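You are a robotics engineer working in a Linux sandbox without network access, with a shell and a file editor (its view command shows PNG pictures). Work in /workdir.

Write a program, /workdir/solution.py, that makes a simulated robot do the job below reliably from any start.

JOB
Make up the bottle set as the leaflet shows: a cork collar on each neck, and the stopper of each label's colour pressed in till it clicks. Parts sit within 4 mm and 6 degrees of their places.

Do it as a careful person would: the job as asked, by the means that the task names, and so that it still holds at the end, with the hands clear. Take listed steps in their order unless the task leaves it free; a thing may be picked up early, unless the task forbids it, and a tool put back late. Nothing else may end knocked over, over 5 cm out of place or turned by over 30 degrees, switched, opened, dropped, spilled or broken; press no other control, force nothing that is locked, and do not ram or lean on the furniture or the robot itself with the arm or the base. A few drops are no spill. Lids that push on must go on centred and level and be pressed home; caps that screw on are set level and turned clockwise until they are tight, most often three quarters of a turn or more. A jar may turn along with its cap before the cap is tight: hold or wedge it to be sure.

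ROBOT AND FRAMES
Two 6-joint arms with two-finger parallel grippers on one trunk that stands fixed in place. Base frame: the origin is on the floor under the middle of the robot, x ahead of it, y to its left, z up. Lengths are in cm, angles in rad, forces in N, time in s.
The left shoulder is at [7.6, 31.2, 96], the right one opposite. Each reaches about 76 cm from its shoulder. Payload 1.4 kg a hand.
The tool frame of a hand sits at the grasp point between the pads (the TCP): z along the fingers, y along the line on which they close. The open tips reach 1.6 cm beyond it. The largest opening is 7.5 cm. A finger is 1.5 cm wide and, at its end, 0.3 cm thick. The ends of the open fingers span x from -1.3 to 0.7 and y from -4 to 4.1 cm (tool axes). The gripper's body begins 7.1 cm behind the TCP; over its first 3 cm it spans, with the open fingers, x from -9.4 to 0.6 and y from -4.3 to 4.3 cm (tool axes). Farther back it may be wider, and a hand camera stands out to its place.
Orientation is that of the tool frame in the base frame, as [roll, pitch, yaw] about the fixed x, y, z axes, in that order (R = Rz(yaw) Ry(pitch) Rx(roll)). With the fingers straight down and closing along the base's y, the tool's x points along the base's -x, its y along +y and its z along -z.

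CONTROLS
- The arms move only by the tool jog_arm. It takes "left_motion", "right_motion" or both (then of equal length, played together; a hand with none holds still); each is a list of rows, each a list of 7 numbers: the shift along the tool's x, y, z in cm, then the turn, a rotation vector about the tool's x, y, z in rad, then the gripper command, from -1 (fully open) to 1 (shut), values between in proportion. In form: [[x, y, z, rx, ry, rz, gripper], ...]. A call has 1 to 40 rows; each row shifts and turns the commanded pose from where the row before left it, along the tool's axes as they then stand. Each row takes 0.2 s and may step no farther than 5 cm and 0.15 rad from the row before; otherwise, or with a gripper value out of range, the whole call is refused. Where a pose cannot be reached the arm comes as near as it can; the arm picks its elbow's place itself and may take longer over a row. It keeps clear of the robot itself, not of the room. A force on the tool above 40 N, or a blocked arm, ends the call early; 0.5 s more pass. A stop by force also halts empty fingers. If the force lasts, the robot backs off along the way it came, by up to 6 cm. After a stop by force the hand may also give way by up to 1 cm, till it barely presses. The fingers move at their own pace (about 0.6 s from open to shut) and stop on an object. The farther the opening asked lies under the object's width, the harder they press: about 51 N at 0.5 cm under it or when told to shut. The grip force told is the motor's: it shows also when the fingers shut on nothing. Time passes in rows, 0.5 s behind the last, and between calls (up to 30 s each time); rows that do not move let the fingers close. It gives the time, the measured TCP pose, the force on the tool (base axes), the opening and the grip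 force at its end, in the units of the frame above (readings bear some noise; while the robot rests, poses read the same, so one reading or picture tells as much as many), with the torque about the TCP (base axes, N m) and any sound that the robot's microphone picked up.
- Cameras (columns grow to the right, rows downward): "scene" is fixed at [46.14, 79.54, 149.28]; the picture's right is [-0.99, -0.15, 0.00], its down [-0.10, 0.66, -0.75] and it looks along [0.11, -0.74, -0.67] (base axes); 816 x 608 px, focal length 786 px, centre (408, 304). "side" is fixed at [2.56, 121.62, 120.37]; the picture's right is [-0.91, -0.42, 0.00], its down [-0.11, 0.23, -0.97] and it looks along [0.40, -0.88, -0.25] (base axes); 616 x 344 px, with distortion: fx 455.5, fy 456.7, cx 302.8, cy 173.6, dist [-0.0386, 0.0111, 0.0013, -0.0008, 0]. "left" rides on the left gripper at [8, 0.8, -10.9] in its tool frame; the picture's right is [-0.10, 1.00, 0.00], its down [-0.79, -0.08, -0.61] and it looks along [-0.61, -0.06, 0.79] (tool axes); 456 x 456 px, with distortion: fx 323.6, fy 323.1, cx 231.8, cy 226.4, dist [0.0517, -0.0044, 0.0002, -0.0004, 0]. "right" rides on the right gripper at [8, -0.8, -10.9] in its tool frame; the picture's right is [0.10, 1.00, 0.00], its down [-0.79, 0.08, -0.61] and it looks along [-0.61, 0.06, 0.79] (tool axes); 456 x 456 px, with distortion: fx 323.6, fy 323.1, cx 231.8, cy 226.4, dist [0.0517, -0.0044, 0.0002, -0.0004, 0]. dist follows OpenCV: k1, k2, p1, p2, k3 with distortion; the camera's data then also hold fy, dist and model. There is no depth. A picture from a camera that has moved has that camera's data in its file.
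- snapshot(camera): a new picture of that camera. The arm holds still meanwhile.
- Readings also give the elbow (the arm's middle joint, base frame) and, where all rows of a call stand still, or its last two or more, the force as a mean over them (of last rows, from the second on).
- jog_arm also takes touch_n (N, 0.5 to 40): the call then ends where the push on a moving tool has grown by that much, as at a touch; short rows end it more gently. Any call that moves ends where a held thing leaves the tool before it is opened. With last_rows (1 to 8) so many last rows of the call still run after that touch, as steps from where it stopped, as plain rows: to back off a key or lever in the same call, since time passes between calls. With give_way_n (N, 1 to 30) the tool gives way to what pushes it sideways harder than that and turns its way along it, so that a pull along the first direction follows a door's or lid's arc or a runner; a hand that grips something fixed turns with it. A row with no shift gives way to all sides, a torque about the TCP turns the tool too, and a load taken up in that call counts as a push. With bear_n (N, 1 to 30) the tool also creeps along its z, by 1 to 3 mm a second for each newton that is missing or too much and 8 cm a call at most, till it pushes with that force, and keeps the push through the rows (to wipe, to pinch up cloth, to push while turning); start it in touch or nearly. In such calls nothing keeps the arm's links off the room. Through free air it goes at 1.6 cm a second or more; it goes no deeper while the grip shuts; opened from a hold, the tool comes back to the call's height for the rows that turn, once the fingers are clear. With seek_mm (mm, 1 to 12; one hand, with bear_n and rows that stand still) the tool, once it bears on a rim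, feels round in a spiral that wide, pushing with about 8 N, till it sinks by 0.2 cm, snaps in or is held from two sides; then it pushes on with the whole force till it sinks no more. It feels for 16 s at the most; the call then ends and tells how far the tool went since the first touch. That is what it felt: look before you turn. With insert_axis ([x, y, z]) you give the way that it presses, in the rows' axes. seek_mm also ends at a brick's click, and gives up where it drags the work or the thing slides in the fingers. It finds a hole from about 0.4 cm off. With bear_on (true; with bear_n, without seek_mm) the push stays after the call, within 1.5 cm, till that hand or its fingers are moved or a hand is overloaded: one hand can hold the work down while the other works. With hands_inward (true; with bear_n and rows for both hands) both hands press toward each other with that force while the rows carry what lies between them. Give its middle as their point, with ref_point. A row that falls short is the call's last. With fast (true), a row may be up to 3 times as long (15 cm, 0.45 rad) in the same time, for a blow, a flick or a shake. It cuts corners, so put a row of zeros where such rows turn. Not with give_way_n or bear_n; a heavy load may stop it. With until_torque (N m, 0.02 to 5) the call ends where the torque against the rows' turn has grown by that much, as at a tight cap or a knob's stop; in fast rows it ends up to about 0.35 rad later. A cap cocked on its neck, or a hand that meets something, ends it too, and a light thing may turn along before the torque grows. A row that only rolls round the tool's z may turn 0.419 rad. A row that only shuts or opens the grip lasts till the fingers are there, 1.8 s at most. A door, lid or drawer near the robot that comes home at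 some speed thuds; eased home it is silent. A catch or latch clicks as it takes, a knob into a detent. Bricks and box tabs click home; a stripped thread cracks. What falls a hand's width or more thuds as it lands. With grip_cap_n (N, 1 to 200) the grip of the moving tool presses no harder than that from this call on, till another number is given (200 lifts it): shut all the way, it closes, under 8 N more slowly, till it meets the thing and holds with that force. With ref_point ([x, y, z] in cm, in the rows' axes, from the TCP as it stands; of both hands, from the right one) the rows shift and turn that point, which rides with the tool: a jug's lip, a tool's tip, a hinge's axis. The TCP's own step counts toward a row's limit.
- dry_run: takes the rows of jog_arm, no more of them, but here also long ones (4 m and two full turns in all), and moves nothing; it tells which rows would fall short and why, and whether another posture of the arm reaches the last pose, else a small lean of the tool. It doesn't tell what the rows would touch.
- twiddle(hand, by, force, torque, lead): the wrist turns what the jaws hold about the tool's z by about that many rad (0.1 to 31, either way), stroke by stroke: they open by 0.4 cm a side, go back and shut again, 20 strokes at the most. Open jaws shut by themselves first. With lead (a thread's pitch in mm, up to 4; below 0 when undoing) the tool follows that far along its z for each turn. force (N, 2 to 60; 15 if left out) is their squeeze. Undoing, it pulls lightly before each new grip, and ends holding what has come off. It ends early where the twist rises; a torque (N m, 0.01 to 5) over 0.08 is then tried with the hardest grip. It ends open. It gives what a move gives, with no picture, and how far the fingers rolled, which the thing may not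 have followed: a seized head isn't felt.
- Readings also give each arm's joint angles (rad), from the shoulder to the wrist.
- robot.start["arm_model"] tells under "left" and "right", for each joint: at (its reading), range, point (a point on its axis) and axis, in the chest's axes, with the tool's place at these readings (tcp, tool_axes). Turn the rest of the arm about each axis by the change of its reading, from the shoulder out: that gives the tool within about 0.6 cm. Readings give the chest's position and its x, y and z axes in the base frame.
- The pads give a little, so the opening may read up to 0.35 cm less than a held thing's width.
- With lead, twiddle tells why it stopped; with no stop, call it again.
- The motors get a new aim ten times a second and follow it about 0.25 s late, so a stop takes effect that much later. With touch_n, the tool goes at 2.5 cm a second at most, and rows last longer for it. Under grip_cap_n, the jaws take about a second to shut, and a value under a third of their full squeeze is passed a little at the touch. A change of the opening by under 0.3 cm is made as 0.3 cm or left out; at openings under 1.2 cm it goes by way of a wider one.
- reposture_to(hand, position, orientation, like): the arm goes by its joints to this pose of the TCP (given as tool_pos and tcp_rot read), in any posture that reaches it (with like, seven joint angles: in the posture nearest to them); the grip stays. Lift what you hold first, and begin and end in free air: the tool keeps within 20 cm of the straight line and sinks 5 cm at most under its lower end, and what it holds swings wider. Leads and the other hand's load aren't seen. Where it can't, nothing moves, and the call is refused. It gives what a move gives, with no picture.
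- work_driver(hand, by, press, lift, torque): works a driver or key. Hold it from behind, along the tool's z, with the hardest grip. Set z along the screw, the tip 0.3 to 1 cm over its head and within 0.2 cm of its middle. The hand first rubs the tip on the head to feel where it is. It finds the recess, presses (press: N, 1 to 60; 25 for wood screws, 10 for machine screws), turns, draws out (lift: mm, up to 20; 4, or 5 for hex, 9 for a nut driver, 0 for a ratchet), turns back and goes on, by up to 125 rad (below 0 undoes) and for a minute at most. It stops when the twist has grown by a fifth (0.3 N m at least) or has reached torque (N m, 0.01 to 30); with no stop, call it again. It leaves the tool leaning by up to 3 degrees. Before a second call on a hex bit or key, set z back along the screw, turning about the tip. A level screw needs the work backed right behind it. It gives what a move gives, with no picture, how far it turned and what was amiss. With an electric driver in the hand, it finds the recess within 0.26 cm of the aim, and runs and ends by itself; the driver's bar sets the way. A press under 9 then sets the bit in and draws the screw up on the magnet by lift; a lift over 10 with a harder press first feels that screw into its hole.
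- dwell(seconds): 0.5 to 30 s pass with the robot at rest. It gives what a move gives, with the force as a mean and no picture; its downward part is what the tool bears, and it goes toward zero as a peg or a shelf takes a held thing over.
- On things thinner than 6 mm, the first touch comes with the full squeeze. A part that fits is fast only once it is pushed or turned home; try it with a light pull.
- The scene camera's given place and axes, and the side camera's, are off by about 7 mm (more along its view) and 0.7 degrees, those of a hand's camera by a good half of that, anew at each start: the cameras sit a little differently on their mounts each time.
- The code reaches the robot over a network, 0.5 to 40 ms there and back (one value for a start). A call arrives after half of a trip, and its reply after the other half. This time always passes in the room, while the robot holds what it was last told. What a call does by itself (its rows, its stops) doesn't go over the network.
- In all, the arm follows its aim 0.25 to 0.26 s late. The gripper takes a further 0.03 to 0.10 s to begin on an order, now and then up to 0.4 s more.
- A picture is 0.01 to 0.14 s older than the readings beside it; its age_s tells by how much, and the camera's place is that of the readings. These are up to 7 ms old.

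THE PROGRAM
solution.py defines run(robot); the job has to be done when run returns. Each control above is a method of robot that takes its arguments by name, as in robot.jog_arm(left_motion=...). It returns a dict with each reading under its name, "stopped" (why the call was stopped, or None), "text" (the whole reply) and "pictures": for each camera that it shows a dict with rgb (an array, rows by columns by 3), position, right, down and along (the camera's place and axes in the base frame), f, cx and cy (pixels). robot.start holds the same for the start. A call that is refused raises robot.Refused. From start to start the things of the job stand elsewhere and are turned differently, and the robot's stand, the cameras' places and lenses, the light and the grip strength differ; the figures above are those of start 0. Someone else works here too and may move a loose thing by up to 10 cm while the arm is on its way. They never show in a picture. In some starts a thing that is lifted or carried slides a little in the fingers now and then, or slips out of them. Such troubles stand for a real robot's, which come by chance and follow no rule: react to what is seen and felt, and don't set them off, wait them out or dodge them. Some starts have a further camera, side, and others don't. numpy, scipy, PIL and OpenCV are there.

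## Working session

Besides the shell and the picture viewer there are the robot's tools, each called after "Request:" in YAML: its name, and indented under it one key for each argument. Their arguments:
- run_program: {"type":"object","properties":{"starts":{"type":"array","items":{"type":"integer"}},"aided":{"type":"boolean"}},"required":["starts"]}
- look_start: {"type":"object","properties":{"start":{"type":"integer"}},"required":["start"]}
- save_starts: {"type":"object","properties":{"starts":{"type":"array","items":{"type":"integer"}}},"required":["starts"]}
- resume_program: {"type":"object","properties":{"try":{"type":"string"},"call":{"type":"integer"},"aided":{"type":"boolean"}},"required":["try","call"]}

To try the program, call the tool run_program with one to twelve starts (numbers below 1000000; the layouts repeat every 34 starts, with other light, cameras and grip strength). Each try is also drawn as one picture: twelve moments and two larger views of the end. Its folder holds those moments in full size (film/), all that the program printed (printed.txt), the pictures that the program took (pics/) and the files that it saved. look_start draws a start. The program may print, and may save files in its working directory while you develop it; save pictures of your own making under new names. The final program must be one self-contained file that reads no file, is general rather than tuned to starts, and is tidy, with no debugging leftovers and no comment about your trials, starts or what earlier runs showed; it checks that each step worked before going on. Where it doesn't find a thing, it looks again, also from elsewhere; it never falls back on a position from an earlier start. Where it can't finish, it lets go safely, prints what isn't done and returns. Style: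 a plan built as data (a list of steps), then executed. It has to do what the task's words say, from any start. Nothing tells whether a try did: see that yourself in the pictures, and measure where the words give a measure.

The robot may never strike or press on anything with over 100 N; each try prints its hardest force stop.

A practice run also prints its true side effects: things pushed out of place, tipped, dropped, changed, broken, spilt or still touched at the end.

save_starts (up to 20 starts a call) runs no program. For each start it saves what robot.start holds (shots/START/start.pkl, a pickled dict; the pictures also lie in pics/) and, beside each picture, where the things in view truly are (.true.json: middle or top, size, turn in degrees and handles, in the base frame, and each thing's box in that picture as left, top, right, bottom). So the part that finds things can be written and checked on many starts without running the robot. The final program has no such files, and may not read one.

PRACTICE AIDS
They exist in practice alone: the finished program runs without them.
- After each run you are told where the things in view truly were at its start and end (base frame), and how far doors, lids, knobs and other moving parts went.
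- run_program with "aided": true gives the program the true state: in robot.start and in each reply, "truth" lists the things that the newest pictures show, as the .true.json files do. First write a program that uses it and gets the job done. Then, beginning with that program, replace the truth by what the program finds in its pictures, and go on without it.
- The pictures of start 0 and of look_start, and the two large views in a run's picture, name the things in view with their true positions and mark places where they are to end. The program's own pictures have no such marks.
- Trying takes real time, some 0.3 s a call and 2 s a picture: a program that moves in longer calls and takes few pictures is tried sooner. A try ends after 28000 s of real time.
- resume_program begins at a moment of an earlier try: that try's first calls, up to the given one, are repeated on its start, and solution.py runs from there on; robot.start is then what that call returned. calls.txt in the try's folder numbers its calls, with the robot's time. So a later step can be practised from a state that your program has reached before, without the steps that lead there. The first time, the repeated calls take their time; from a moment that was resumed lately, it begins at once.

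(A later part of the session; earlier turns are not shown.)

```bash
cd /workdir; cat src/1_geometry.py src/2_shapes.py
```

```text
"""Makes up the bottle set: bottles into the stand, a collar on each neck, the stoppers pressed home.

One Gaussian belief holds the errors of both arms and all cameras together with the poses of the
things. Every picture refines it by fitting the outlines of the things to the edges that it shows.
Lengths are in cm, angles in rad, and poses are 4 x 4 matrices.
"""
import copy
import itertools
from dataclasses import dataclass, field, replace

import cv2
import numpy as np
from scipy.linalg import block_diag
from scipy.spatial import ConvexHull
from scipy.spatial.transform import Rotation

# ------------------------------------------------------------------ geometry

X, Y, Z = np.eye(3)
TABLE_HEIGHT = 74.0
SIDES = {"left": 1, "right": -1}
JOINT_LOW = np.array([-2.583, -1.536, 0.035, -1.536, 0.035, -2.059])
JOINT_HIGH = np.array([3.019, 2.059, 3.054, 1.536, 3.107, 2.059])
FINGERS_DOWN = np.diag([-1.0, 1.0, -1.0])
HALF_TURN = np.diag([-1.0, -1.0, 1.0, 1.0])
FULL_OPENING = 7.5


class Setback(Exception):
    """A step did not work out; the message says how."""


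class Obstruction(Setback):
    """An arm could not go the way that was chosen for it."""


class Misfit(Obstruction):
    """A part does not go where it should, and had better be taken anew."""


class DeadEnd(Setback):
    """As things stand, trying again would not help."""


def turn(vector):
    return cv2.Rodrigues(np.asarray(vector, float))[0]


def turn_vector(rotation):
    return Rotation.from_matrix(rotation).as_rotvec()


def pose(position=(0, 0, 0), rotation=np.eye(3)):
    matrix = np.eye(4)
    matrix[:3, :3], matrix[:3, 3] = rotation, position
    return matrix


def inverse(matrix):
    return pose(-matrix[:3, 3] @ matrix[:3, :3], matrix[:3, :3].T)


def carry(matrix, points):
    return np.asarray(points) @ matrix[:3, :3].T + matrix[:3, 3]


def shifted(matrix, shift):
    return pose(matrix[:3, 3] + shift, matrix[:3, :3])


def length(vectors):
    return np.linalg.norm(vectors, axis=-1)


def unit(vectors):
    return vectors / (length(vectors)[..., None] + 1e-12)


def skew(v):
    return np.array([[0, -v[2], v[1]], [v[2], 0, -v[0]], [-v[1], v[0], 0]])


def twists(point, axes):
    """Motions about the origin for shifts along three axes, then turns about them through a point."""
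    return np.block([[axes, skew(point) @ axes], [np.zeros((3, 3)), axes]])


def twists_at(point, motions):
    """Restates motions about the origin as the shift of a point and the turn about it."""
    return np.vstack([motions[:3] - skew(point) @ motions[3:], motions[3:]])


def tool_rotation(heading, pitch):
    """Fingers down, then raised by the pitch toward the heading."""
    return turn(Z * heading) @ turn(-Y * pitch) @ FINGERS_DOWN


def arm_root(side):
    return np.array([6.0, 30.0 * side, 92.0])


def forward(side, joints):
    """The tool's pose, and a point and the direction of each joint's axis."""
    axes = (-side * Z, Y, Y, Y, side * Z, -side * X)
    links = ((2, 0, 4), (0, 0, 26.4), (24.5, 0, 6), (7.4, 0, 0), (3.5, 0, 0), (13.13, 0, -4.4))
    angles = joints - np.array([0, 0, 1, 0, 1, 0]) * np.pi / 2
    position, rotation, points, directions = arm_root(side), np.eye(3), [], []
    for axis, link, angle in zip(axes, links, angles):
        points.append(position)
        directions.append(rotation @ axis)
        rotation = rotation @ turn(axis * angle)
        position = position + rotation @ link
    return pose(position, rotation @ turn(Y * np.pi / 2)), np.array(points), np.array(directions)


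def backward(side, tool):
    """The joint angles for a tool pose; a stretched arm where it is a little too short, and None beyond that."""
    wrist = carry(tool, (-4.4, 0, -16.63)) - arm_root(side) - 4 * Z
    swing = np.arctan2(wrist[1], wrist[0])
    local = turn(-Z * swing) @ tool[:3, :3]
    pitch, yaw = np.arctan2(-local[2, 2], local[0, 2]), np.arcsin(np.clip(local[1, 2], -1, 1))
    out, up = np.hypot(*wrist[:2]) - 2 - 7.4 * np.cos(pitch), wrist[2] + 7.4 * np.sin(pitch)
    upper, fore = 26.4, np.hypot(24.5, 6)
    cosine = (out ** 2 + up ** 2 - upper ** 2 - fore ** 2) / (2 * upper * fore)
    if not -1 < cosine < 1.06:
        return None
    bend = np.arccos(min(cosine, 0.997))
    shoulder = np.arctan2(out, up) - np.arctan2(fore * np.sin(bend), upper + fore * np.cos(bend))
    elbow = bend + np.arctan2(6, 24.5)
    rest = (turn(Y * pitch) @ turn(Z * yaw)).T @ local[:, 1]
    return np.array([-side * swing, shoulder, elbow, pitch - shoulder - elbow + np.pi / 2,
                     np.pi / 2 + side * yaw, -side * np.arctan2(rest[2], rest[1])])


def joint_margin(joints):
    return min((joints - JOINT_LOW).min(), (JOINT_HIGH - joints).min())


def gravity_torques(tool, points, directions):
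    """Rough torques (N m) of the links' weights about the joints."""
    masses = ((points[1:3].mean(0), 1.4), (points[2:4].mean(0), 1.0), (points[4], 0.45),
              (points[5], 0.4), (carry(tool, (-4, 0, -9)), 0.7))
    torques = np.zeros(6)
    for last, (centre, mass) in enumerate(masses, 2):
        lever = centre - points[:last]
        torques[:last] += 0.0981 * mass * (lever[:, 0] * directions[:last, 1] - lever[:, 1] * directions[:last, 0])
    return torques


# ------------------------------------------------------------------ shapes

@dataclass
class Tube:
    """A cylinder about the z axis, with or without a bore."""
    radius: float
    low: float
    high: float
    bore: float = 0.0

    def depth(self, origins, rays, grow):
        """The share of each ray that runs inside."""
        def wall(radius):
            square = (rays[:, :2] ** 2).sum(1) + 1e-12
            middle = -(origins[:, :2] * rays[:, :2]).sum(1) / square
            half = np.sqrt(np.maximum(middle ** 2 - ((origins[:, :2] ** 2).sum(1) - radius ** 2) / square, 0))
            return middle - half, middle + half

        low, high = (self.low - grow - origins[:, 2]) / rays[:, 2], (self.high + grow - origins[:, 2]) / rays[:, 2]
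        enter, leave = wall(self.radius + grow)
        enter = np.maximum(np.maximum(enter, np.minimum(low, high)), 0)
        leave = np.minimum(np.minimum(leave, np.maximum(low, high)), 1)
        if not self.bore:
            return leave - enter
        bore_enter, bore_leave = wall(self.bore - grow)
        return leave - enter - np.maximum(np.minimum(leave, bore_leave) - np.maximum(enter, bore_enter), 0)

    def distance(self, points):
        out = np.hypot(points[..., 0], points[..., 1]) - self.radius
        up = np.maximum(self.low - points[..., 2], points[..., 2] - self.high)
        return np.hypot(np.maximum(out, 0), np.maximum(up, 0)) + np.minimum(np.maximum(out, up), 0)


class Hull:
    """The convex body around some corners."""

    def __init__(self, corners):
        self.planes = np.unique(ConvexHull(np.array(list(corners), float)).equations.round(6), axis=0)

    def depth(self, origins, rays, grow):
        """The share of each ray that runs inside."""
        slope = rays @ self.planes[:, :3].T + 1e-12
        hits = (grow - self.planes[:, 3] - origins @ self.planes[:, :3].T) / slope
        return np.where(slope > 0, hits, 1).min(1).clip(max=1) - np.where(slope < 0, hits, 0).max(1).clip(0)

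    def distance(self, points):
        return (points @ self.planes[:, :3].T + self.planes[:, 3]).max(-1)


def ring(radius, height, centre=0.0, count=36):
    """Points on a level circle, and the steps from each to the next."""
    angles = np.arange(count) * 2 * np.pi / count
    spokes = radius * np.c_[np.cos(angles), np.sin(angles), np.zeros(count)]
    return spokes + (centre, 0, height), np.cross(Z, spokes) * 2 * np.pi / count


def line(start, end, spacing=0.7):
    """Points on a straight line, and the steps from each to the next."""
    span = np.subtract(end, start)
    count = max(1, round(length(span) / spacing))
    return start + np.outer(np.arange(count) + 0.5, span / count), np.tile(span / count, (count, 1))


def front(radius, *heights):
    """Points on the side of a round part that faces along x."""
    return np.array([(radius * np.cos(angle), radius * np.sin(angle), z) for angle in (-0.8, 0, 0.8) for z in heights])


@dataclass(eq=False)
class Shape:
    """What a thing fills, the edges that it shows, its patches of one colour, and the tilts that it can rest at.

    Walls are the flanks of its round parts; slants are tilts that it keeps only where something props it.
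    """
    name: str
    solids: list
    edges: list = field(default_factory=list)
    walls: list = field(default_factory=list)
    patches: list = field(default_factory=list)
    tilts: tuple = (0.0,)
    slants: tuple = ()
    radius: float = 0.0
    height: float = 0.0

    def outline(self, eye):
        pieces = list(self.edges)
        for (radius, low, high), sign in itertools.product(self.walls, (1, -1)):
            angle = np.arctan2(eye[1], eye[0]) + sign * np.arccos(radius / max(radius, np.hypot(*eye[:2])))
            flank = radius * np.array([np.cos(angle), np.sin(angle), 0])
            pieces.append(line(flank + Z * low, flank + Z * high, 0.3))
        return tuple(np.vstack(part) for part in zip(*pieces))

    def hides(self, points, eye, grow=0.0):
        rays = eye - points + 1e-9
        return np.max([solid.depth(points, rays, grow) for solid in self.solids], 0) * length(rays) > 0.15

    def distance(self, points):
        return np.min([solid.distance(points) for solid in self.solids], 0)

    def apart(self, places, place):
        """How far the ends of the axis lie in some poses from where they lie in one."""
        ends = np.array([[0, 0, 0, 1], [0, 0, self.height, 1]]).T
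        return np.linalg.norm((places - place) @ ends, axis=-2).max(-1)

    def needs_prop(self, place, tolerance=0.02):
        return min(abs(np.arccos(np.clip(place[2, 2], -1, 1)) - tilt) for tilt in self.tilts) > tolerance

    def resting(self, tilt, heading, place=(0.0, 0.0)):
        """The pose on the table, tilted toward a heading, with the middle over a place."""
        rotation = turn(Z * heading) @ turn(Y * tilt)
        middle = rotation @ Z * self.height / 2
        lowest = min((points @ rotation[2]).min() for points, _ in self.edges) if tilt else 0.0
        return pose((place[0] - middle[0], place[1] - middle[1], TABLE_HEIGHT - lowest), rotation)


def board(name, size, holes, hole_radius):
    """A block with a row of holes along its x axis."""
    x, y, top = size[0] / 2, size[1] / 2, size[2]
    edges = [ring(hole_radius, top, centre) for centre in holes]
    for sign, z in itertools.product((1, -1), (0.05, top)):
        edges += [line((0.3 - x, sign * y, z), (x - 0.3, sign * y, z)), line((sign * x, 0.3 - y, z), (sign * x, y - 0.3, z))]
    between = np.r_[holes, holes[-1] - holes[0] + holes[1]] - (holes[1] - holes[0]) / 2
    patches = [np.array([(u, v, top) for u in between.clip(1 - x, x - 1) for v in (0.9 - y, 0, y - 0.9)]),
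               np.array([(u, v, top) for u in holes for v in (-0.3 * hole_radius, 0.3 * hole_radius)]),
               np.array([(u, v, 0) for u in holes for v in (-y - 3, y + 3)] + [(-x - 3, 0, 0), (x + 3, 0, 0)])]
    return Shape(name, [Hull(itertools.product((-x, x), (-y, y), (0, top)))], edges, [], patches,
                 radius=np.hypot(x, y), height=top)


def leaflet():
    """The leaning board, known by its outline and its dark drawings of the stand; the origin is mid front foot."""
    def face(*spots):
        return np.array([(across, 0.495 * up - 0.03, 0.869 * up) for across, up in spots])

    frames = ((-21, 21, 0.1, 30.5), (7.55, 19.85, 5.35, 8.3))
    edges = [line(a, b, 1.0) for left, right, low, high in frames
             for a, b in itertools.pairwise(face((left, low), (right, low), (right, high), (left, high), (left, low)))]
    drawings = face((10.6, 6), (10.6, 7.6), (13.6, 6), (13.6, 7.6), (16.6, 6), (16.6, 7.6), (-4.5, 6.3), (3, 5.2), (5, 5))
    paper = face((-3, 2.5), (3, 2.5), (10, 3.5), (17, 3.5), (10, 10.3), (17, 10.3), (-3, 12.7), (3, 12.7), (-15, 1.5))
    body = Hull((x, y, z) for x in (-21, 21) for y, z in ((0, 0), (19.3, 0), (15.1, 26.5)))
    return Shape("leaflet", [body], edges, [], [drawings, paper], radius=29.0, height=26.5)


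def gripper(opening):
    """The hand in the tool's frame; its edges are those that its own camera sees of the fingers."""
    half = opening / 2
    solids, edges = [Hull(itertools.product((-9.4, 0.7), (-8, 8), (-10, -6.2)))], []
    for sign in (1, -1):
        def finger(*corners):
            return [(x, sign * (half + y), z) for x, y, z in corners]

        tip = finger((0.7, 0, 1.3), (0.7, 0.25, 1.3), (-0.5, 0, 1.6), (-0.5, 0.25, 1.6))
        waist = finger((0.7, 0, -1.3), (0.7, 0.66, -1.3), (-2.7, 0, -1.3), (-2.7, 0.5, -1.3))
        root = finger((0.7, 0, -7.1), (0.7, 3.1, -7.1), (-7, 0, -7.1), (-7, 2, -7.1))
        solids += [Hull(tip + waist), Hull(waist + root)]
        inner = finger((-0.984, 0, 1), (-1.846, 0, 0), (-3.663, 0, -3), (-4.453, 0, -4))
        outer = finger((0.7, 0.253, 1), (0.7, 0.66, -1.3), (0.7, 2.211, -5))
        edges += [line(a, b, 0.25) for edge in (inner, outer) for a, b in itertools.pairwise(edge)]
    return Shape("gripper", solids, edges)


HOLES = (-11.4, -3.8, 3.8, 11.4)
STAND = board("stand", (30.95, 7.57, 3.0), HOLES, 2.19)
HOLDER = board("holder", (24.4, 4.78, 2.4), (-9.3, -3.1, 3.1, 9.3), 1.05)
LEAFLET = leaflet()
TRUNK = Shape("trunk", [Hull(itertools.product((-5, 18), (-44, 44), (80, 87.5))), Tube(4.0, 86, 160)], radius=50.0)
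BOTTLE = Shape("bottle", [Tube(2.05, 0, 7.75), Tube(1.2, 7.75, 11.15)],
               [ring(2.09, 0.29), ring(2.12, 3.0), ring(2.1, 6.56), ring(1.265, 11.18)],
               [(2.09, 0.5, 2.8), (2.115, 3.2, 6.4), (2.065, 6.8, 7.4), (1.25, 8.4, 11.0)],
               [front(2.12, 3.6, 4.8, 6.0), front(1.25, 8.6, 9.5, 10.4)], (0.0, np.pi / 2), (0.3, 0.6, 0.85, 1.1, 1.35, 1.8, 2.05), radius=2.1, height=11.2)
COLLAR = Shape("collar", [Tube(2.02, 0.1, 1.22, bore=1.4)],
               [ring(2.05, 0.12), ring(2.04, 1.24), ring(1.37, 1.24), ring(1.4, 0.07)], [(2.05, 0.2, 1.1)],
               [np.vstack([ring(1.7, 1.3, count=8)[0], front(2.05, 0.7)])], (0.0, np.pi / 2), (0.35, 0.75, 1.15), radius=2.05, height=1.3)
STOPPER = Shape("stopper", [Tube(0.9, 0.1, 2.0), Tube(1.47, 2.0, 3.35)],
                [ring(0.925, 0.17, count=24), ring(1.5, 1.88), ring(1.45, 3.4)],
                [(0.94, 0.3, 1.75), (1.555, 2.15, 3.15)],
                [np.vstack([ring(0.9, 3.4, count=4)[0], front(1.56, 2.4, 3.0)]), front(0.94, 0.4, 0.8)],
                (0.0, 1.24, np.pi), (0.4, 0.8, 1.7, 2.2, 2.7), radius=1.56, height=3.4)
```

```bash
cd /workdir; cat src/3_belief.py src/4_tracking.py
```

```text
# ------------------------------------------------------------------ belief

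class Belief:
    """A joint Gaussian over everything uncertain, handed out in blocks."""

    def __init__(self):
        self.mean, self.cov = np.zeros(0), np.zeros((0, 0))

    def claim(self, sigma, mean=0.0):
        block = slice(len(self.mean), len(self.mean) + len(sigma))
        self.mean = np.r_[self.mean, np.zeros(len(sigma)) + mean]
        self.cov = block_diag(self.cov, np.diag(np.square(sigma)))
        return block

    def reset(self, block, sigma):
        self.mean[block] = 0
        self.cov[block, :] = self.cov[:, block] = 0
        self.loosen(block, sigma)

    def loosen(self, block, sigma):
        """Adds doubt: sigma is one figure for each number, or a matrix with a column for each cause."""
        causes = np.diag(sigma) if np.ndim(sigma) == 1 else sigma
        self.cov[block, block] += causes @ causes.T


class Frame:
    """An uncertain pose that rides on a parent frame, or stands in the room."""

    def __init__(self, belief, parent=None, home=np.eye(4), sigma=np.zeros(6)):
        self.belief, self.parent, self.home = belief, parent, home
        self.block = belief.claim(sigma)

    def attach(self, parent, home, sigma):
        self.parent, self.home = parent, home
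        self.belief.reset(self.block, sigma)

    def local(self):
        error = self.belief.mean[self.block]
        return pose(self.home[:3, 3] + error[:3], turn(error[3:]) @ self.home[:3, :3])

    def pose(self):
        return self.parent.pose() @ self.local() if self.parent else self.local()

    def position(self):
        return self.pose()[:3, 3]

    def motions(self):
        """How the frame moves with each number of the belief."""
        motions = self.parent.motions() if self.parent else np.zeros((6, len(self.belief.mean)))
        motions[:, self.block] += twists(self.position(), self.parent.pose()[:3, :3] if self.parent else np.eye(3))
        return motions


class Thing(Frame):
    """A thing on the table, in a hand or on another thing; its paints are the colours of its shape's patches."""

    def __init__(self, belief, shape, colour="", paints=()):
        super().__init__(belief)
        self.shape, self.paints, self.name = shape, paints, f"{colour} {shape.name}".strip()
        self.rivals, self.sightings, self.missed, self.clicked = [], 0, False, False
        self.found_from, self.last_sure, self.mirages = np.zeros(3), np.eye(4), []

    def attach(self, parent, home, sigma):
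        super().attach(parent, home, sigma)
        self.clicked = False

    def rides(self, other):
        return self.parent is other or (isinstance(self.parent, Thing) and self.parent.rides(other))

    def lose(self):
        """Gives up the pose, but keeps the last place to search from; a find that nothing bore out was a mirage."""
        if self.sightings == 1:
            self.mirages.append(self.pose())
        else:
            self.last_sure = self.pose()
        self.attach(None, self.last_sure, np.zeros(6))
        self.sightings, self.missed = 0, True

    def doubt(self):
        """Allows that the thing sits high or askew in its seat."""
        self.belief.loosen(self.block, (0.1, 0.1, 0.6, 0.08, 0.08, 0))

    def middle(self):
        return carry(self.pose(), Z * self.shape.height / 2)


class Linkage:
    """Where an arm's tool truly is, given what its motors read.

    The errors are those of the arm's root, and for each joint an offset, a yield under the arm's
    weight, play toward the side that it is pushed to, and a remainder that is new after each move.
    An offset that bends the wrist goes with a shift of the root, which leaves the fingertips in place.
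    """
    ROOT = (0, 0, -0.2, 0, -0.0165, 0), (0.25, 0.35, 0.15, 0.004, 0.006, 0.005)
    OFFSET = (0.004, 0.003, 0.002, 0, 0, 0), (0.006, 0.005, 0.005, 0.005, 0.03, 0.05)
    BENT_WRIST = (1.3, 0, -0.24, 0, 0, 0, 0, 0, 0, 0.054, 0, 0)
    YIELD = (0, 0.0008, 0.0004, 0.0045, 0.016, 0), (0, 0.0003, 0.0006, 0.002, 0.007, 0.004)
    PLAY = (-0.0029, -0.00065, -0.0003, -0.0005, -0.0014, -0.0009), (0.0008,) * 6
    REMAINDER = (0.0008, 0.0007, 0.0008, 0.0012, 0.0012, 0.0012)

    def __init__(self, belief, side):
        self.belief, self.side = belief, side
        self.root = Frame(belief, None, pose(arm_root(side) + self.ROOT[0][:3], turn(self.ROOT[0][3:])), self.ROOT[1])
        self.terms = [belief.claim(sigma, mean) for mean, sigma in (self.OFFSET, self.YIELD, self.PLAY)]
        self.terms.append(belief.claim(self.REMAINDER))
        belief.loosen(slice(self.root.block.start, self.terms[0].stop), np.c_[list(self.BENT_WRIST)])
        self.joints = self.factors = None

    def observe(self, joints, pushed):
        if self.joints is not None and np.abs(joints - self.joints).max() > 0.001:
            self.belief.reset(self.terms[-1], self.REMAINDER)
        self.joints, self.factors = joints, self.factors_at(joints, pushed)

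    def doubt(self):
        """Takes back some of what has been learned about the joints."""
        self.belief.loosen(self.terms[0], (0.005, 0.005, 0.005, 0.012, 0.015, 0.02))
        self.belief.loosen(self.terms[1], (0, 0, 0, 0.003, 0.01, 0.02))

    def factors_at(self, joints, pushed):
        return 1.0, gravity_torques(*forward(self.side, joints)), pushed, 1.0

    def errors(self, factors):
        return sum(self.belief.mean[term] * factor for term, factor in zip(self.terms, factors))

    def mounting(self):
        return self.root.pose() @ pose(-arm_root(self.side))

    def pose_at(self, joints):
        return self.mounting() @ forward(self.side, joints + self.errors(self.factors))[0]

    def pose(self):
        return self.pose_at(self.joints)

    def joint_motions(self):
        _, points, directions = forward(self.side, self.joints + self.errors(self.factors))
        mounting = self.mounting()
        directions = directions @ mounting[:3, :3].T
        return np.vstack([np.cross(carry(mounting, points), directions).T, directions.T])

    def motions(self):
        motions, by_joint = self.root.motions(), self.joint_motions()
        for term, factor in zip(self.terms, self.factors):
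            motions[:, term] += by_joint * factor
        return motions

    def solve(self, tool, pushed=None):
        """What the motors must read for the tool to be there; rough unless the joints' push is given."""
        joints = backward(self.side, inverse(self.mounting()) @ tool)
        if joints is None:
            return None
        readings = joints - self.errors((*self.factors[:2], 0, 0))
        return readings if pushed is None else joints - self.errors(self.factors_at(readings, pushed)[:3])


# ------------------------------------------------------------------ pictures

PAINTS = {  # ranges of log(red / green), log(blue / green) and log(brightness), all against the table's colour
    "red": ((0.3, 1.6), (-0.15, 0.15), (-1.6, 0.2)),
    "black": ((-0.03, 0.1), (-0.1, 0.05), (-2.3, -0.9)),
    "white": ((-0.05, 0.06), (-0.08, 0.05), (-0.7, 0.6)),
    "yellow": ((0.05, 0.3), (-2.2, -0.6), (-1.3, 0.3)),
    "green": ((-0.7, -0.1), (-0.7, -0.08), (-1.7, -0.7)),
    "brown": ((0.16, 0.7), (-0.7, -0.06), (-1.8, -0.9)),
    "blue": ((-0.35, 0.02), (0.2, 1.0), (-1.7, -0.6)),
    "clear": ((-0.1, 0.02), (-0.1, 0.02), (-0.9, 0.1)),
    "cork": ((0.12, 0.33), (-0.46, -0.16), (-1.7, -0.1)),
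    "dark wood": ((0.08, 0.32), (-0.3, -0.05), (-1.0, -0.3)),
    "pale wood": ((0.1, 0.25), (-0.38, -0.12), (-0.35, 0.05)),
    "hollow": ((0.15, 0.45), (-0.5, -0.08), (-2.8, -1.0)),
    "ink": ((0.08, 0.45), (-0.45, -0.04), (-2.4, -0.7)),
    "table": ((-0.04, 0.06), (-0.07, 0.05), (-0.9, 0.4)),
    "brass": ((0.1, 0.22), (-0.8, -0.36), (-1.2, 0.1)),
}
WORK_AREA = ((12.0, 84.0), (-70.0, 70.0))


def table_grid(spacing):
    xs, ys = np.meshgrid(*(np.arange(low, high, spacing) for low, high in WORK_AREA))
    return np.c_[xs.ravel(), ys.ravel(), np.full(xs.size, TABLE_HEIGHT)]


class Picture:
    """One picture, with the lens that took it and the uncertain frame of its camera."""

    def __init__(self, data, camera):
        self.camera, self.rgb = camera, np.asarray(data["rgb"])
        self.size = np.array(self.rgb.shape[1::-1])
        self.focal = np.array([data["f"], data.get("fy", data["f"])])
        self.centre = np.array([data["cx"], data["cy"]]) - 0.5
        self.distortion = data.get("dist", (0.0, 0.0))[:2]
        self.smooth = cv2.GaussianBlur(self.rgb.astype(np.float32), (0, 0), 0.6)
        self.ridges, self.tints, self.likenesses = None, None, {}

    def pixels(self, local):
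        """Projects points that are given in the camera's frame."""
        flat = local[..., :2] / np.maximum(local[..., 2:], 0.5)
        square = np.minimum((flat ** 2).sum(-1, keepdims=True), 2)
        return flat * (1 + square * (self.distortion[0] + square * self.distortion[1])) * self.focal + self.centre

    def project(self, points):
        return self.pixels(carry(inverse(self.camera.pose()), points))

    def slopes(self, points):
        """Pixels of the points, and how they change as the points shift."""
        pixels = self.project(points + np.vstack([np.zeros(3), 1e-3 * np.eye(3)])[:, None])
        return pixels[0], np.moveaxis(pixels[1:] - pixels[0], 0, -1) / 1e-3

    def covers(self, points, border=5):
        local = carry(inverse(self.camera.pose()), points)
        pixels = self.pixels(local)
        return (local[..., 2] > 3) & ((pixels > border) & (pixels < self.size - 1 - border)).all(-1)

    def sample(self, pixels, image=None, method=cv2.INTER_LINEAR):
        image = self.smooth if image is None else image
        flat = pixels.reshape(-1, 2).astype(np.float32)
        grid = np.resize(flat, (len(flat) // 4096 + 1, min(len(flat), 4096), 2))
        values = cv2.remap(image, grid, None, method, borderMode=cv2.BORDER_REPLICATE)
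        return values.reshape(-1, *image.shape[2:])[:len(flat)].reshape(*pixels.shape[:-1], *image.shape[2:])

    def likeness(self, paint, points):
        """How like a paint the picture is where the points lie, from 0 to 1."""
        if self.tints is None:
            grid = table_grid(1.0)
            colours = np.vstack([self.sample(self.project(grid))[self.covers(grid)], self.smooth[::40, ::40].reshape(-1, 3)])
            colours = colours[np.argsort(np.ptp(np.log(colours + 4), axis=1).clip(0.45), kind="stable")[:len(colours) * 2 // 3]]
            shades = self.smooth / np.median(colours[colours.sum(1) >= np.median(colours.sum(1))], 0).clip(1) + 0.05
            self.tints = np.log(np.dstack([shades[..., 0] / shades[..., 1], shades[..., 2] / shades[..., 1], shades.mean(2)]))
        if paint not in self.likenesses:
            low, high = np.transpose(PAINTS[paint])
            beyond = (self.tints - self.tints.clip(low, high)) / (0.05, 0.06, 0.2)
            self.likenesses[paint] = np.exp(-0.5 * (beyond ** 2).sum(2)).astype(np.float32)
        return self.sample(self.project(points), self.likenesses[paint])

    def nearest_edges(self, pixels, along, radius):
        """Offset and contrast of the likeliest edge across each piece of outline."""
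        steps = np.arange(-radius - 1, radius + 1.01, 0.5)
        across = pixels[:, None] + (along[:, ::-1] * (-1, 1))[:, None] * steps[:, None]
        strips = [self.sample(across + k * along[:, None], method=cv2.INTER_CUBIC) for k in (-1.2, 0, 1.2)]
        profile = sum(strips) / 3
        slope = length(profile[:, 2:] - profile[:, :-2])
        skewed = length(strips[2] - strips[0])[:, 1:-1] / 2.4
        contrast = np.maximum(slope - 1.5 * skewed, 0) / (profile[:, 1:-1].mean(2) + 25)
        peaks = (slope[:, 1:-1] >= slope[:, 2:]) & (slope[:, 1:-1] > slope[:, :-2])
        merit = peaks * np.sqrt(contrast[:, 1:-1]) * np.exp(-0.5 * (steps[2:-2] / (0.7 * radius)) ** 2)
        rows, best = np.arange(len(pixels)), merit.argmax(1) + 1
        before, peak, after = (slope[rows, best + k] for k in (-1, 0, 1))
        seen = merit.max(1) > 0
        offset = steps[best + 1] + 0.25 * (before - after) / np.minimum(before - 2 * peak + after, -1e-6)
        return np.where(seen, offset, 0), contrast[rows, best] * seen

    def edge_scores(self, pixels, along):
        """How well an edge of the right direction runs within a pixel or two of each place."""
        if self.ridges is None:
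            tone = np.log(self.smooth + 25)
            dx, dy = cv2.Sobel(tone, cv2.CV_32F, 1, 0) / 8, cv2.Sobel(tone, cv2.CV_32F, 0, 1) / 8
            xx, xy, yy = (cv2.GaussianBlur((a * b).sum(2), (0, 0), 0.8) for a, b in ((dx, dx), (dx, dy), (dy, dy)))
            angles = (np.arange(8) * np.pi / 8).astype(np.float32)
            slopes = [np.sqrt(np.abs(xx * s * s - 2 * xy * s * c + yy * c * c)) for s, c in zip(np.sin(angles), np.cos(angles))]
            self.ridges = np.zeros((8, *xx.shape), np.float32)
            for k in range(8):
                edge = np.maximum(slopes[k] - 1.5 * slopes[k - 4], 0)
                edge /= edge + 0.06
                self.ridges[k] = cv2.GaussianBlur(cv2.dilate(edge, np.ones((3, 3))), (0, 0), 1.0) - cv2.blur(edge, (21, 21))
        direction = np.rint(np.arctan2(along[..., 1], along[..., 0]) * 8 / np.pi).astype(int) % 8
        spot = np.rint(pixels).astype(int).clip(0, self.size - 1)
        return self.ridges[direction, spot[..., 1], spot[..., 0]]


def hidden(points, eye, blockers, owner=None):
    """Which points lie behind a blocker as seen from the eye."""
    covered = np.zeros(len(points), bool)
    for blocker in blockers:
        back = inverse(blocker.pose())
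        covered |= blocker.shape.hides(carry(back, points), carry(back, eye), 0.0 if blocker is owner else 0.2)
    return covered


class Trace:
    """The part of a thing's outline that a picture should show, and how it lies to the picture's edges."""

    def __init__(self, picture, thing, blockers):
        self.picture, self.thing = picture, thing
        place, eye = thing.pose(), picture.camera.position()
        own_eye = carry(inverse(place), eye)
        points, steps = thing.shape.outline(own_eye)
        facing = ~thing.shape.hides(points, own_eye) if thing in blockers else np.ones(len(points), bool)
        shown = facing & picture.covers(carry(place, points))
        if shown.any():
            shown[shown] = ~hidden(carry(place, points[shown]), eye, [b for b in blockers if b is not thing])
        self.points, self.steps, self.share = points[shown], steps[shown], shown.sum() / facing.sum()
        self.support, self.crowding = 0.0, 1.0
        along_axis = abs(unit(own_eye - Z * thing.shape.height / 2)[2])
        self.end_on = bool(thing.shape.walls) and along_axis > 0.96
        self.depth_doubt = np.interp(along_axis, (0.1, 0.3), (0.02, 0.004)) if thing.shape is COLLAR else 0.004
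        if thing.shape.walls:
            self.crowding = self.overlaps(place)

    def overlaps(self, place):
        """How many pieces of the outline fall on each piece in the picture, so that no edge counts twice."""
        pixels = self.picture.project(carry(place, self.points))
        spans = self.picture.project(carry(place, self.points + self.steps * 0.01)) * 100 - pixels * 100
        apart, along = pixels[:, None] - pixels, unit(spans)
        beside = (apart * along[:, ::-1] * (-1, 1)).sum(2)
        ahead = np.abs((apart * along).sum(2)) / (length(spans) + 1e-6)
        return (np.exp(-(beside / 2) ** 2) * (1 - ahead).clip(0)).sum(1)

    def aim(self):
        """Projects the outline as now believed; the slopes are for a motion of the thing against the camera."""
        place = self.thing.pose()
        arms = self.points @ place[:3, :3].T
        self.pixels, slopes = self.picture.slopes(arms + place[:3, 3])
        along = np.einsum("nij,nj->ni", slopes, self.steps @ place[:3, :3].T)
        self.along, self.weights = unit(along), np.minimum(length(along) / 4, 1) / self.crowding
        self.slopes = np.concatenate([slopes, np.cross(arms[:, None], slopes)], 2)
        self.motions = twists_at(place[:3, 3], self.thing.motions() - self.picture.camera.motions())

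    def measure(self, radius):
        self.aim()
        self.offsets, contrast = self.picture.nearest_edges(self.pixels, self.along, radius)
        self.sharpness = np.clip(contrast / 0.08, 0, 1) ** 2
        self.across = np.einsum("ni,nij->nj", self.along[:, ::-1] * (-1, 1), self.slopes)
        agreement = self.sharpness / (1 + (self.offsets / 0.9) ** 4)
        self.support = agreement @ self.weights / (self.weights.sum() + 2)
        return self.support


def fit(belief, traces, prior, radii):
    """Moves the mean till the outlines lie on the edges; returns the drop in covariance and the strain on the prior."""
    eye = traces[0].picture.camera.position()
    depths = [trace.depth_doubt * np.r_[trace.thing.middle() - eye, 0, 0, 0] for trace in traces]
    scatter = block_diag(*(np.diag(np.square([0.015] * 3 + [0.002] * 3)) + np.outer(depth, depth) for depth in depths))
    for radius in radii:
        for trace in traces:
            trace.measure(radius)
        motions = np.vstack([trace.motions for trace in traces])
        cross = belief.cov @ motions.T
        spread, start = motions @ cross + scatter, motions @ (prior - belief.mean)
        moves = np.zeros(len(start))
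        for _ in range(5):
            blocks, pulls = [], []
            for trace, move in zip(traces, moves.reshape(-1, 6)):
                misfit = (trace.offsets - trace.across @ move) / (0.3 * radius)
                weighted = trace.across.T * (trace.weights * trace.sharpness / (1 + misfit ** 2) / (0.3 * radius) ** 2)
                blocks.append(weighted @ trace.across)
                pulls.append(weighted @ trace.offsets)
            information = block_diag(*blocks)
            blend = np.linalg.inv(np.eye(len(start)) + information @ spread)
            pull = blend @ (np.concatenate(pulls) - information @ start)
            moves = start + spread @ pull
        belief.mean = prior + cross @ pull
    drop = cross @ blend @ information @ cross.T
    return (drop + drop.T) / 2, pull @ spread @ pull


def likely_means(belief, traces, count=3):
    """Tries the belief's widest doubts on a grid; returns the means that put the outlines best on edges."""
    for trace in traces:
        trace.aim()
    values, vectors = np.linalg.eigh(belief.cov)
    root = vectors * np.sqrt(values.clip(0))
    pick = slice(None, None, 1 + sum(len(trace.points) for trace in traces) // 250)
    slopes = np.vstack([trace.slopes[pick] @ (trace.motions @ root) for trace in traces])
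    pixels, along, weights = (np.concatenate([getattr(trace, name)[pick] for trace in traces])
                              for name in ("pixels", "along", "weights"))
    flat = slopes.reshape(-1, len(root))
    values, vectors = np.linalg.eigh(flat.T @ flat / len(pixels))
    widths, modes = np.sqrt(values[:-4:-1].clip(1e-6)), vectors[:, :-4:-1]
    reach = np.minimum(3 * widths / 2.5, 24).astype(int)
    axes = [np.linspace(-3, 3, 2 * steps + 1) * (steps > 0) for steps in reach]
    grid = np.stack(np.meshgrid(*axes), -1).reshape(-1, 3)
    grid = grid[length(grid) <= 3.05]
    flow = (slopes @ modes).astype(np.float32)
    scores = np.concatenate([traces[0].picture.edge_scores(pixels + np.einsum("gk,nik->gni", part, flow), along) @ weights
                             for part in np.array_split(grid, 1 + len(grid) // 4000)])
    scores = scores / weights.sum() - 0.003 * length(grid) ** 2
    means = []
    while len(means) < count and np.isfinite(scores.max()):
        best = grid[scores.argmax()]
        means.append(belief.mean + root @ modes @ best)
        scores[length((grid - best) * widths) < 6] = -np.inf
    return means


def track(picture, things, blockers, least=0.4):
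    """Updates the belief with the things that the picture bears out; returns the traces of all in view."""
    belief = picture.camera.belief

    def traces_of(chosen):
        return [trace for trace in (Trace(picture, thing, blockers) for thing in chosen) if len(trace.points) >= 12]

    prior, traces = belief.mean.copy(), traces_of(things)
    best, best_merit = prior, -np.inf
    for mean in likely_means(belief, traces) if traces else []:
        belief.mean = mean
        traces = traces_of(things)
        if traces:
            strain = fit(belief, traces, prior, (5, 3, 2))[1]
            merit = sum((trace.measure(2) - 0.2) * trace.weights.sum() for trace in traces) - 0.2 * strain
            if merit > best_merit:
                best, best_merit = belief.mean, merit
    belief.mean = best
    traces = traces_of(things)
    borne_out = [trace for trace in traces if trace.measure(2) > least]
    if borne_out:
        belief.cov = belief.cov - fit(belief, borne_out, prior, (2, 2))[0]
    else:
        belief.mean = prior
    for trace in traces:
        trace.measure(2)
    return {trace.thing: trace for trace in traces}
```

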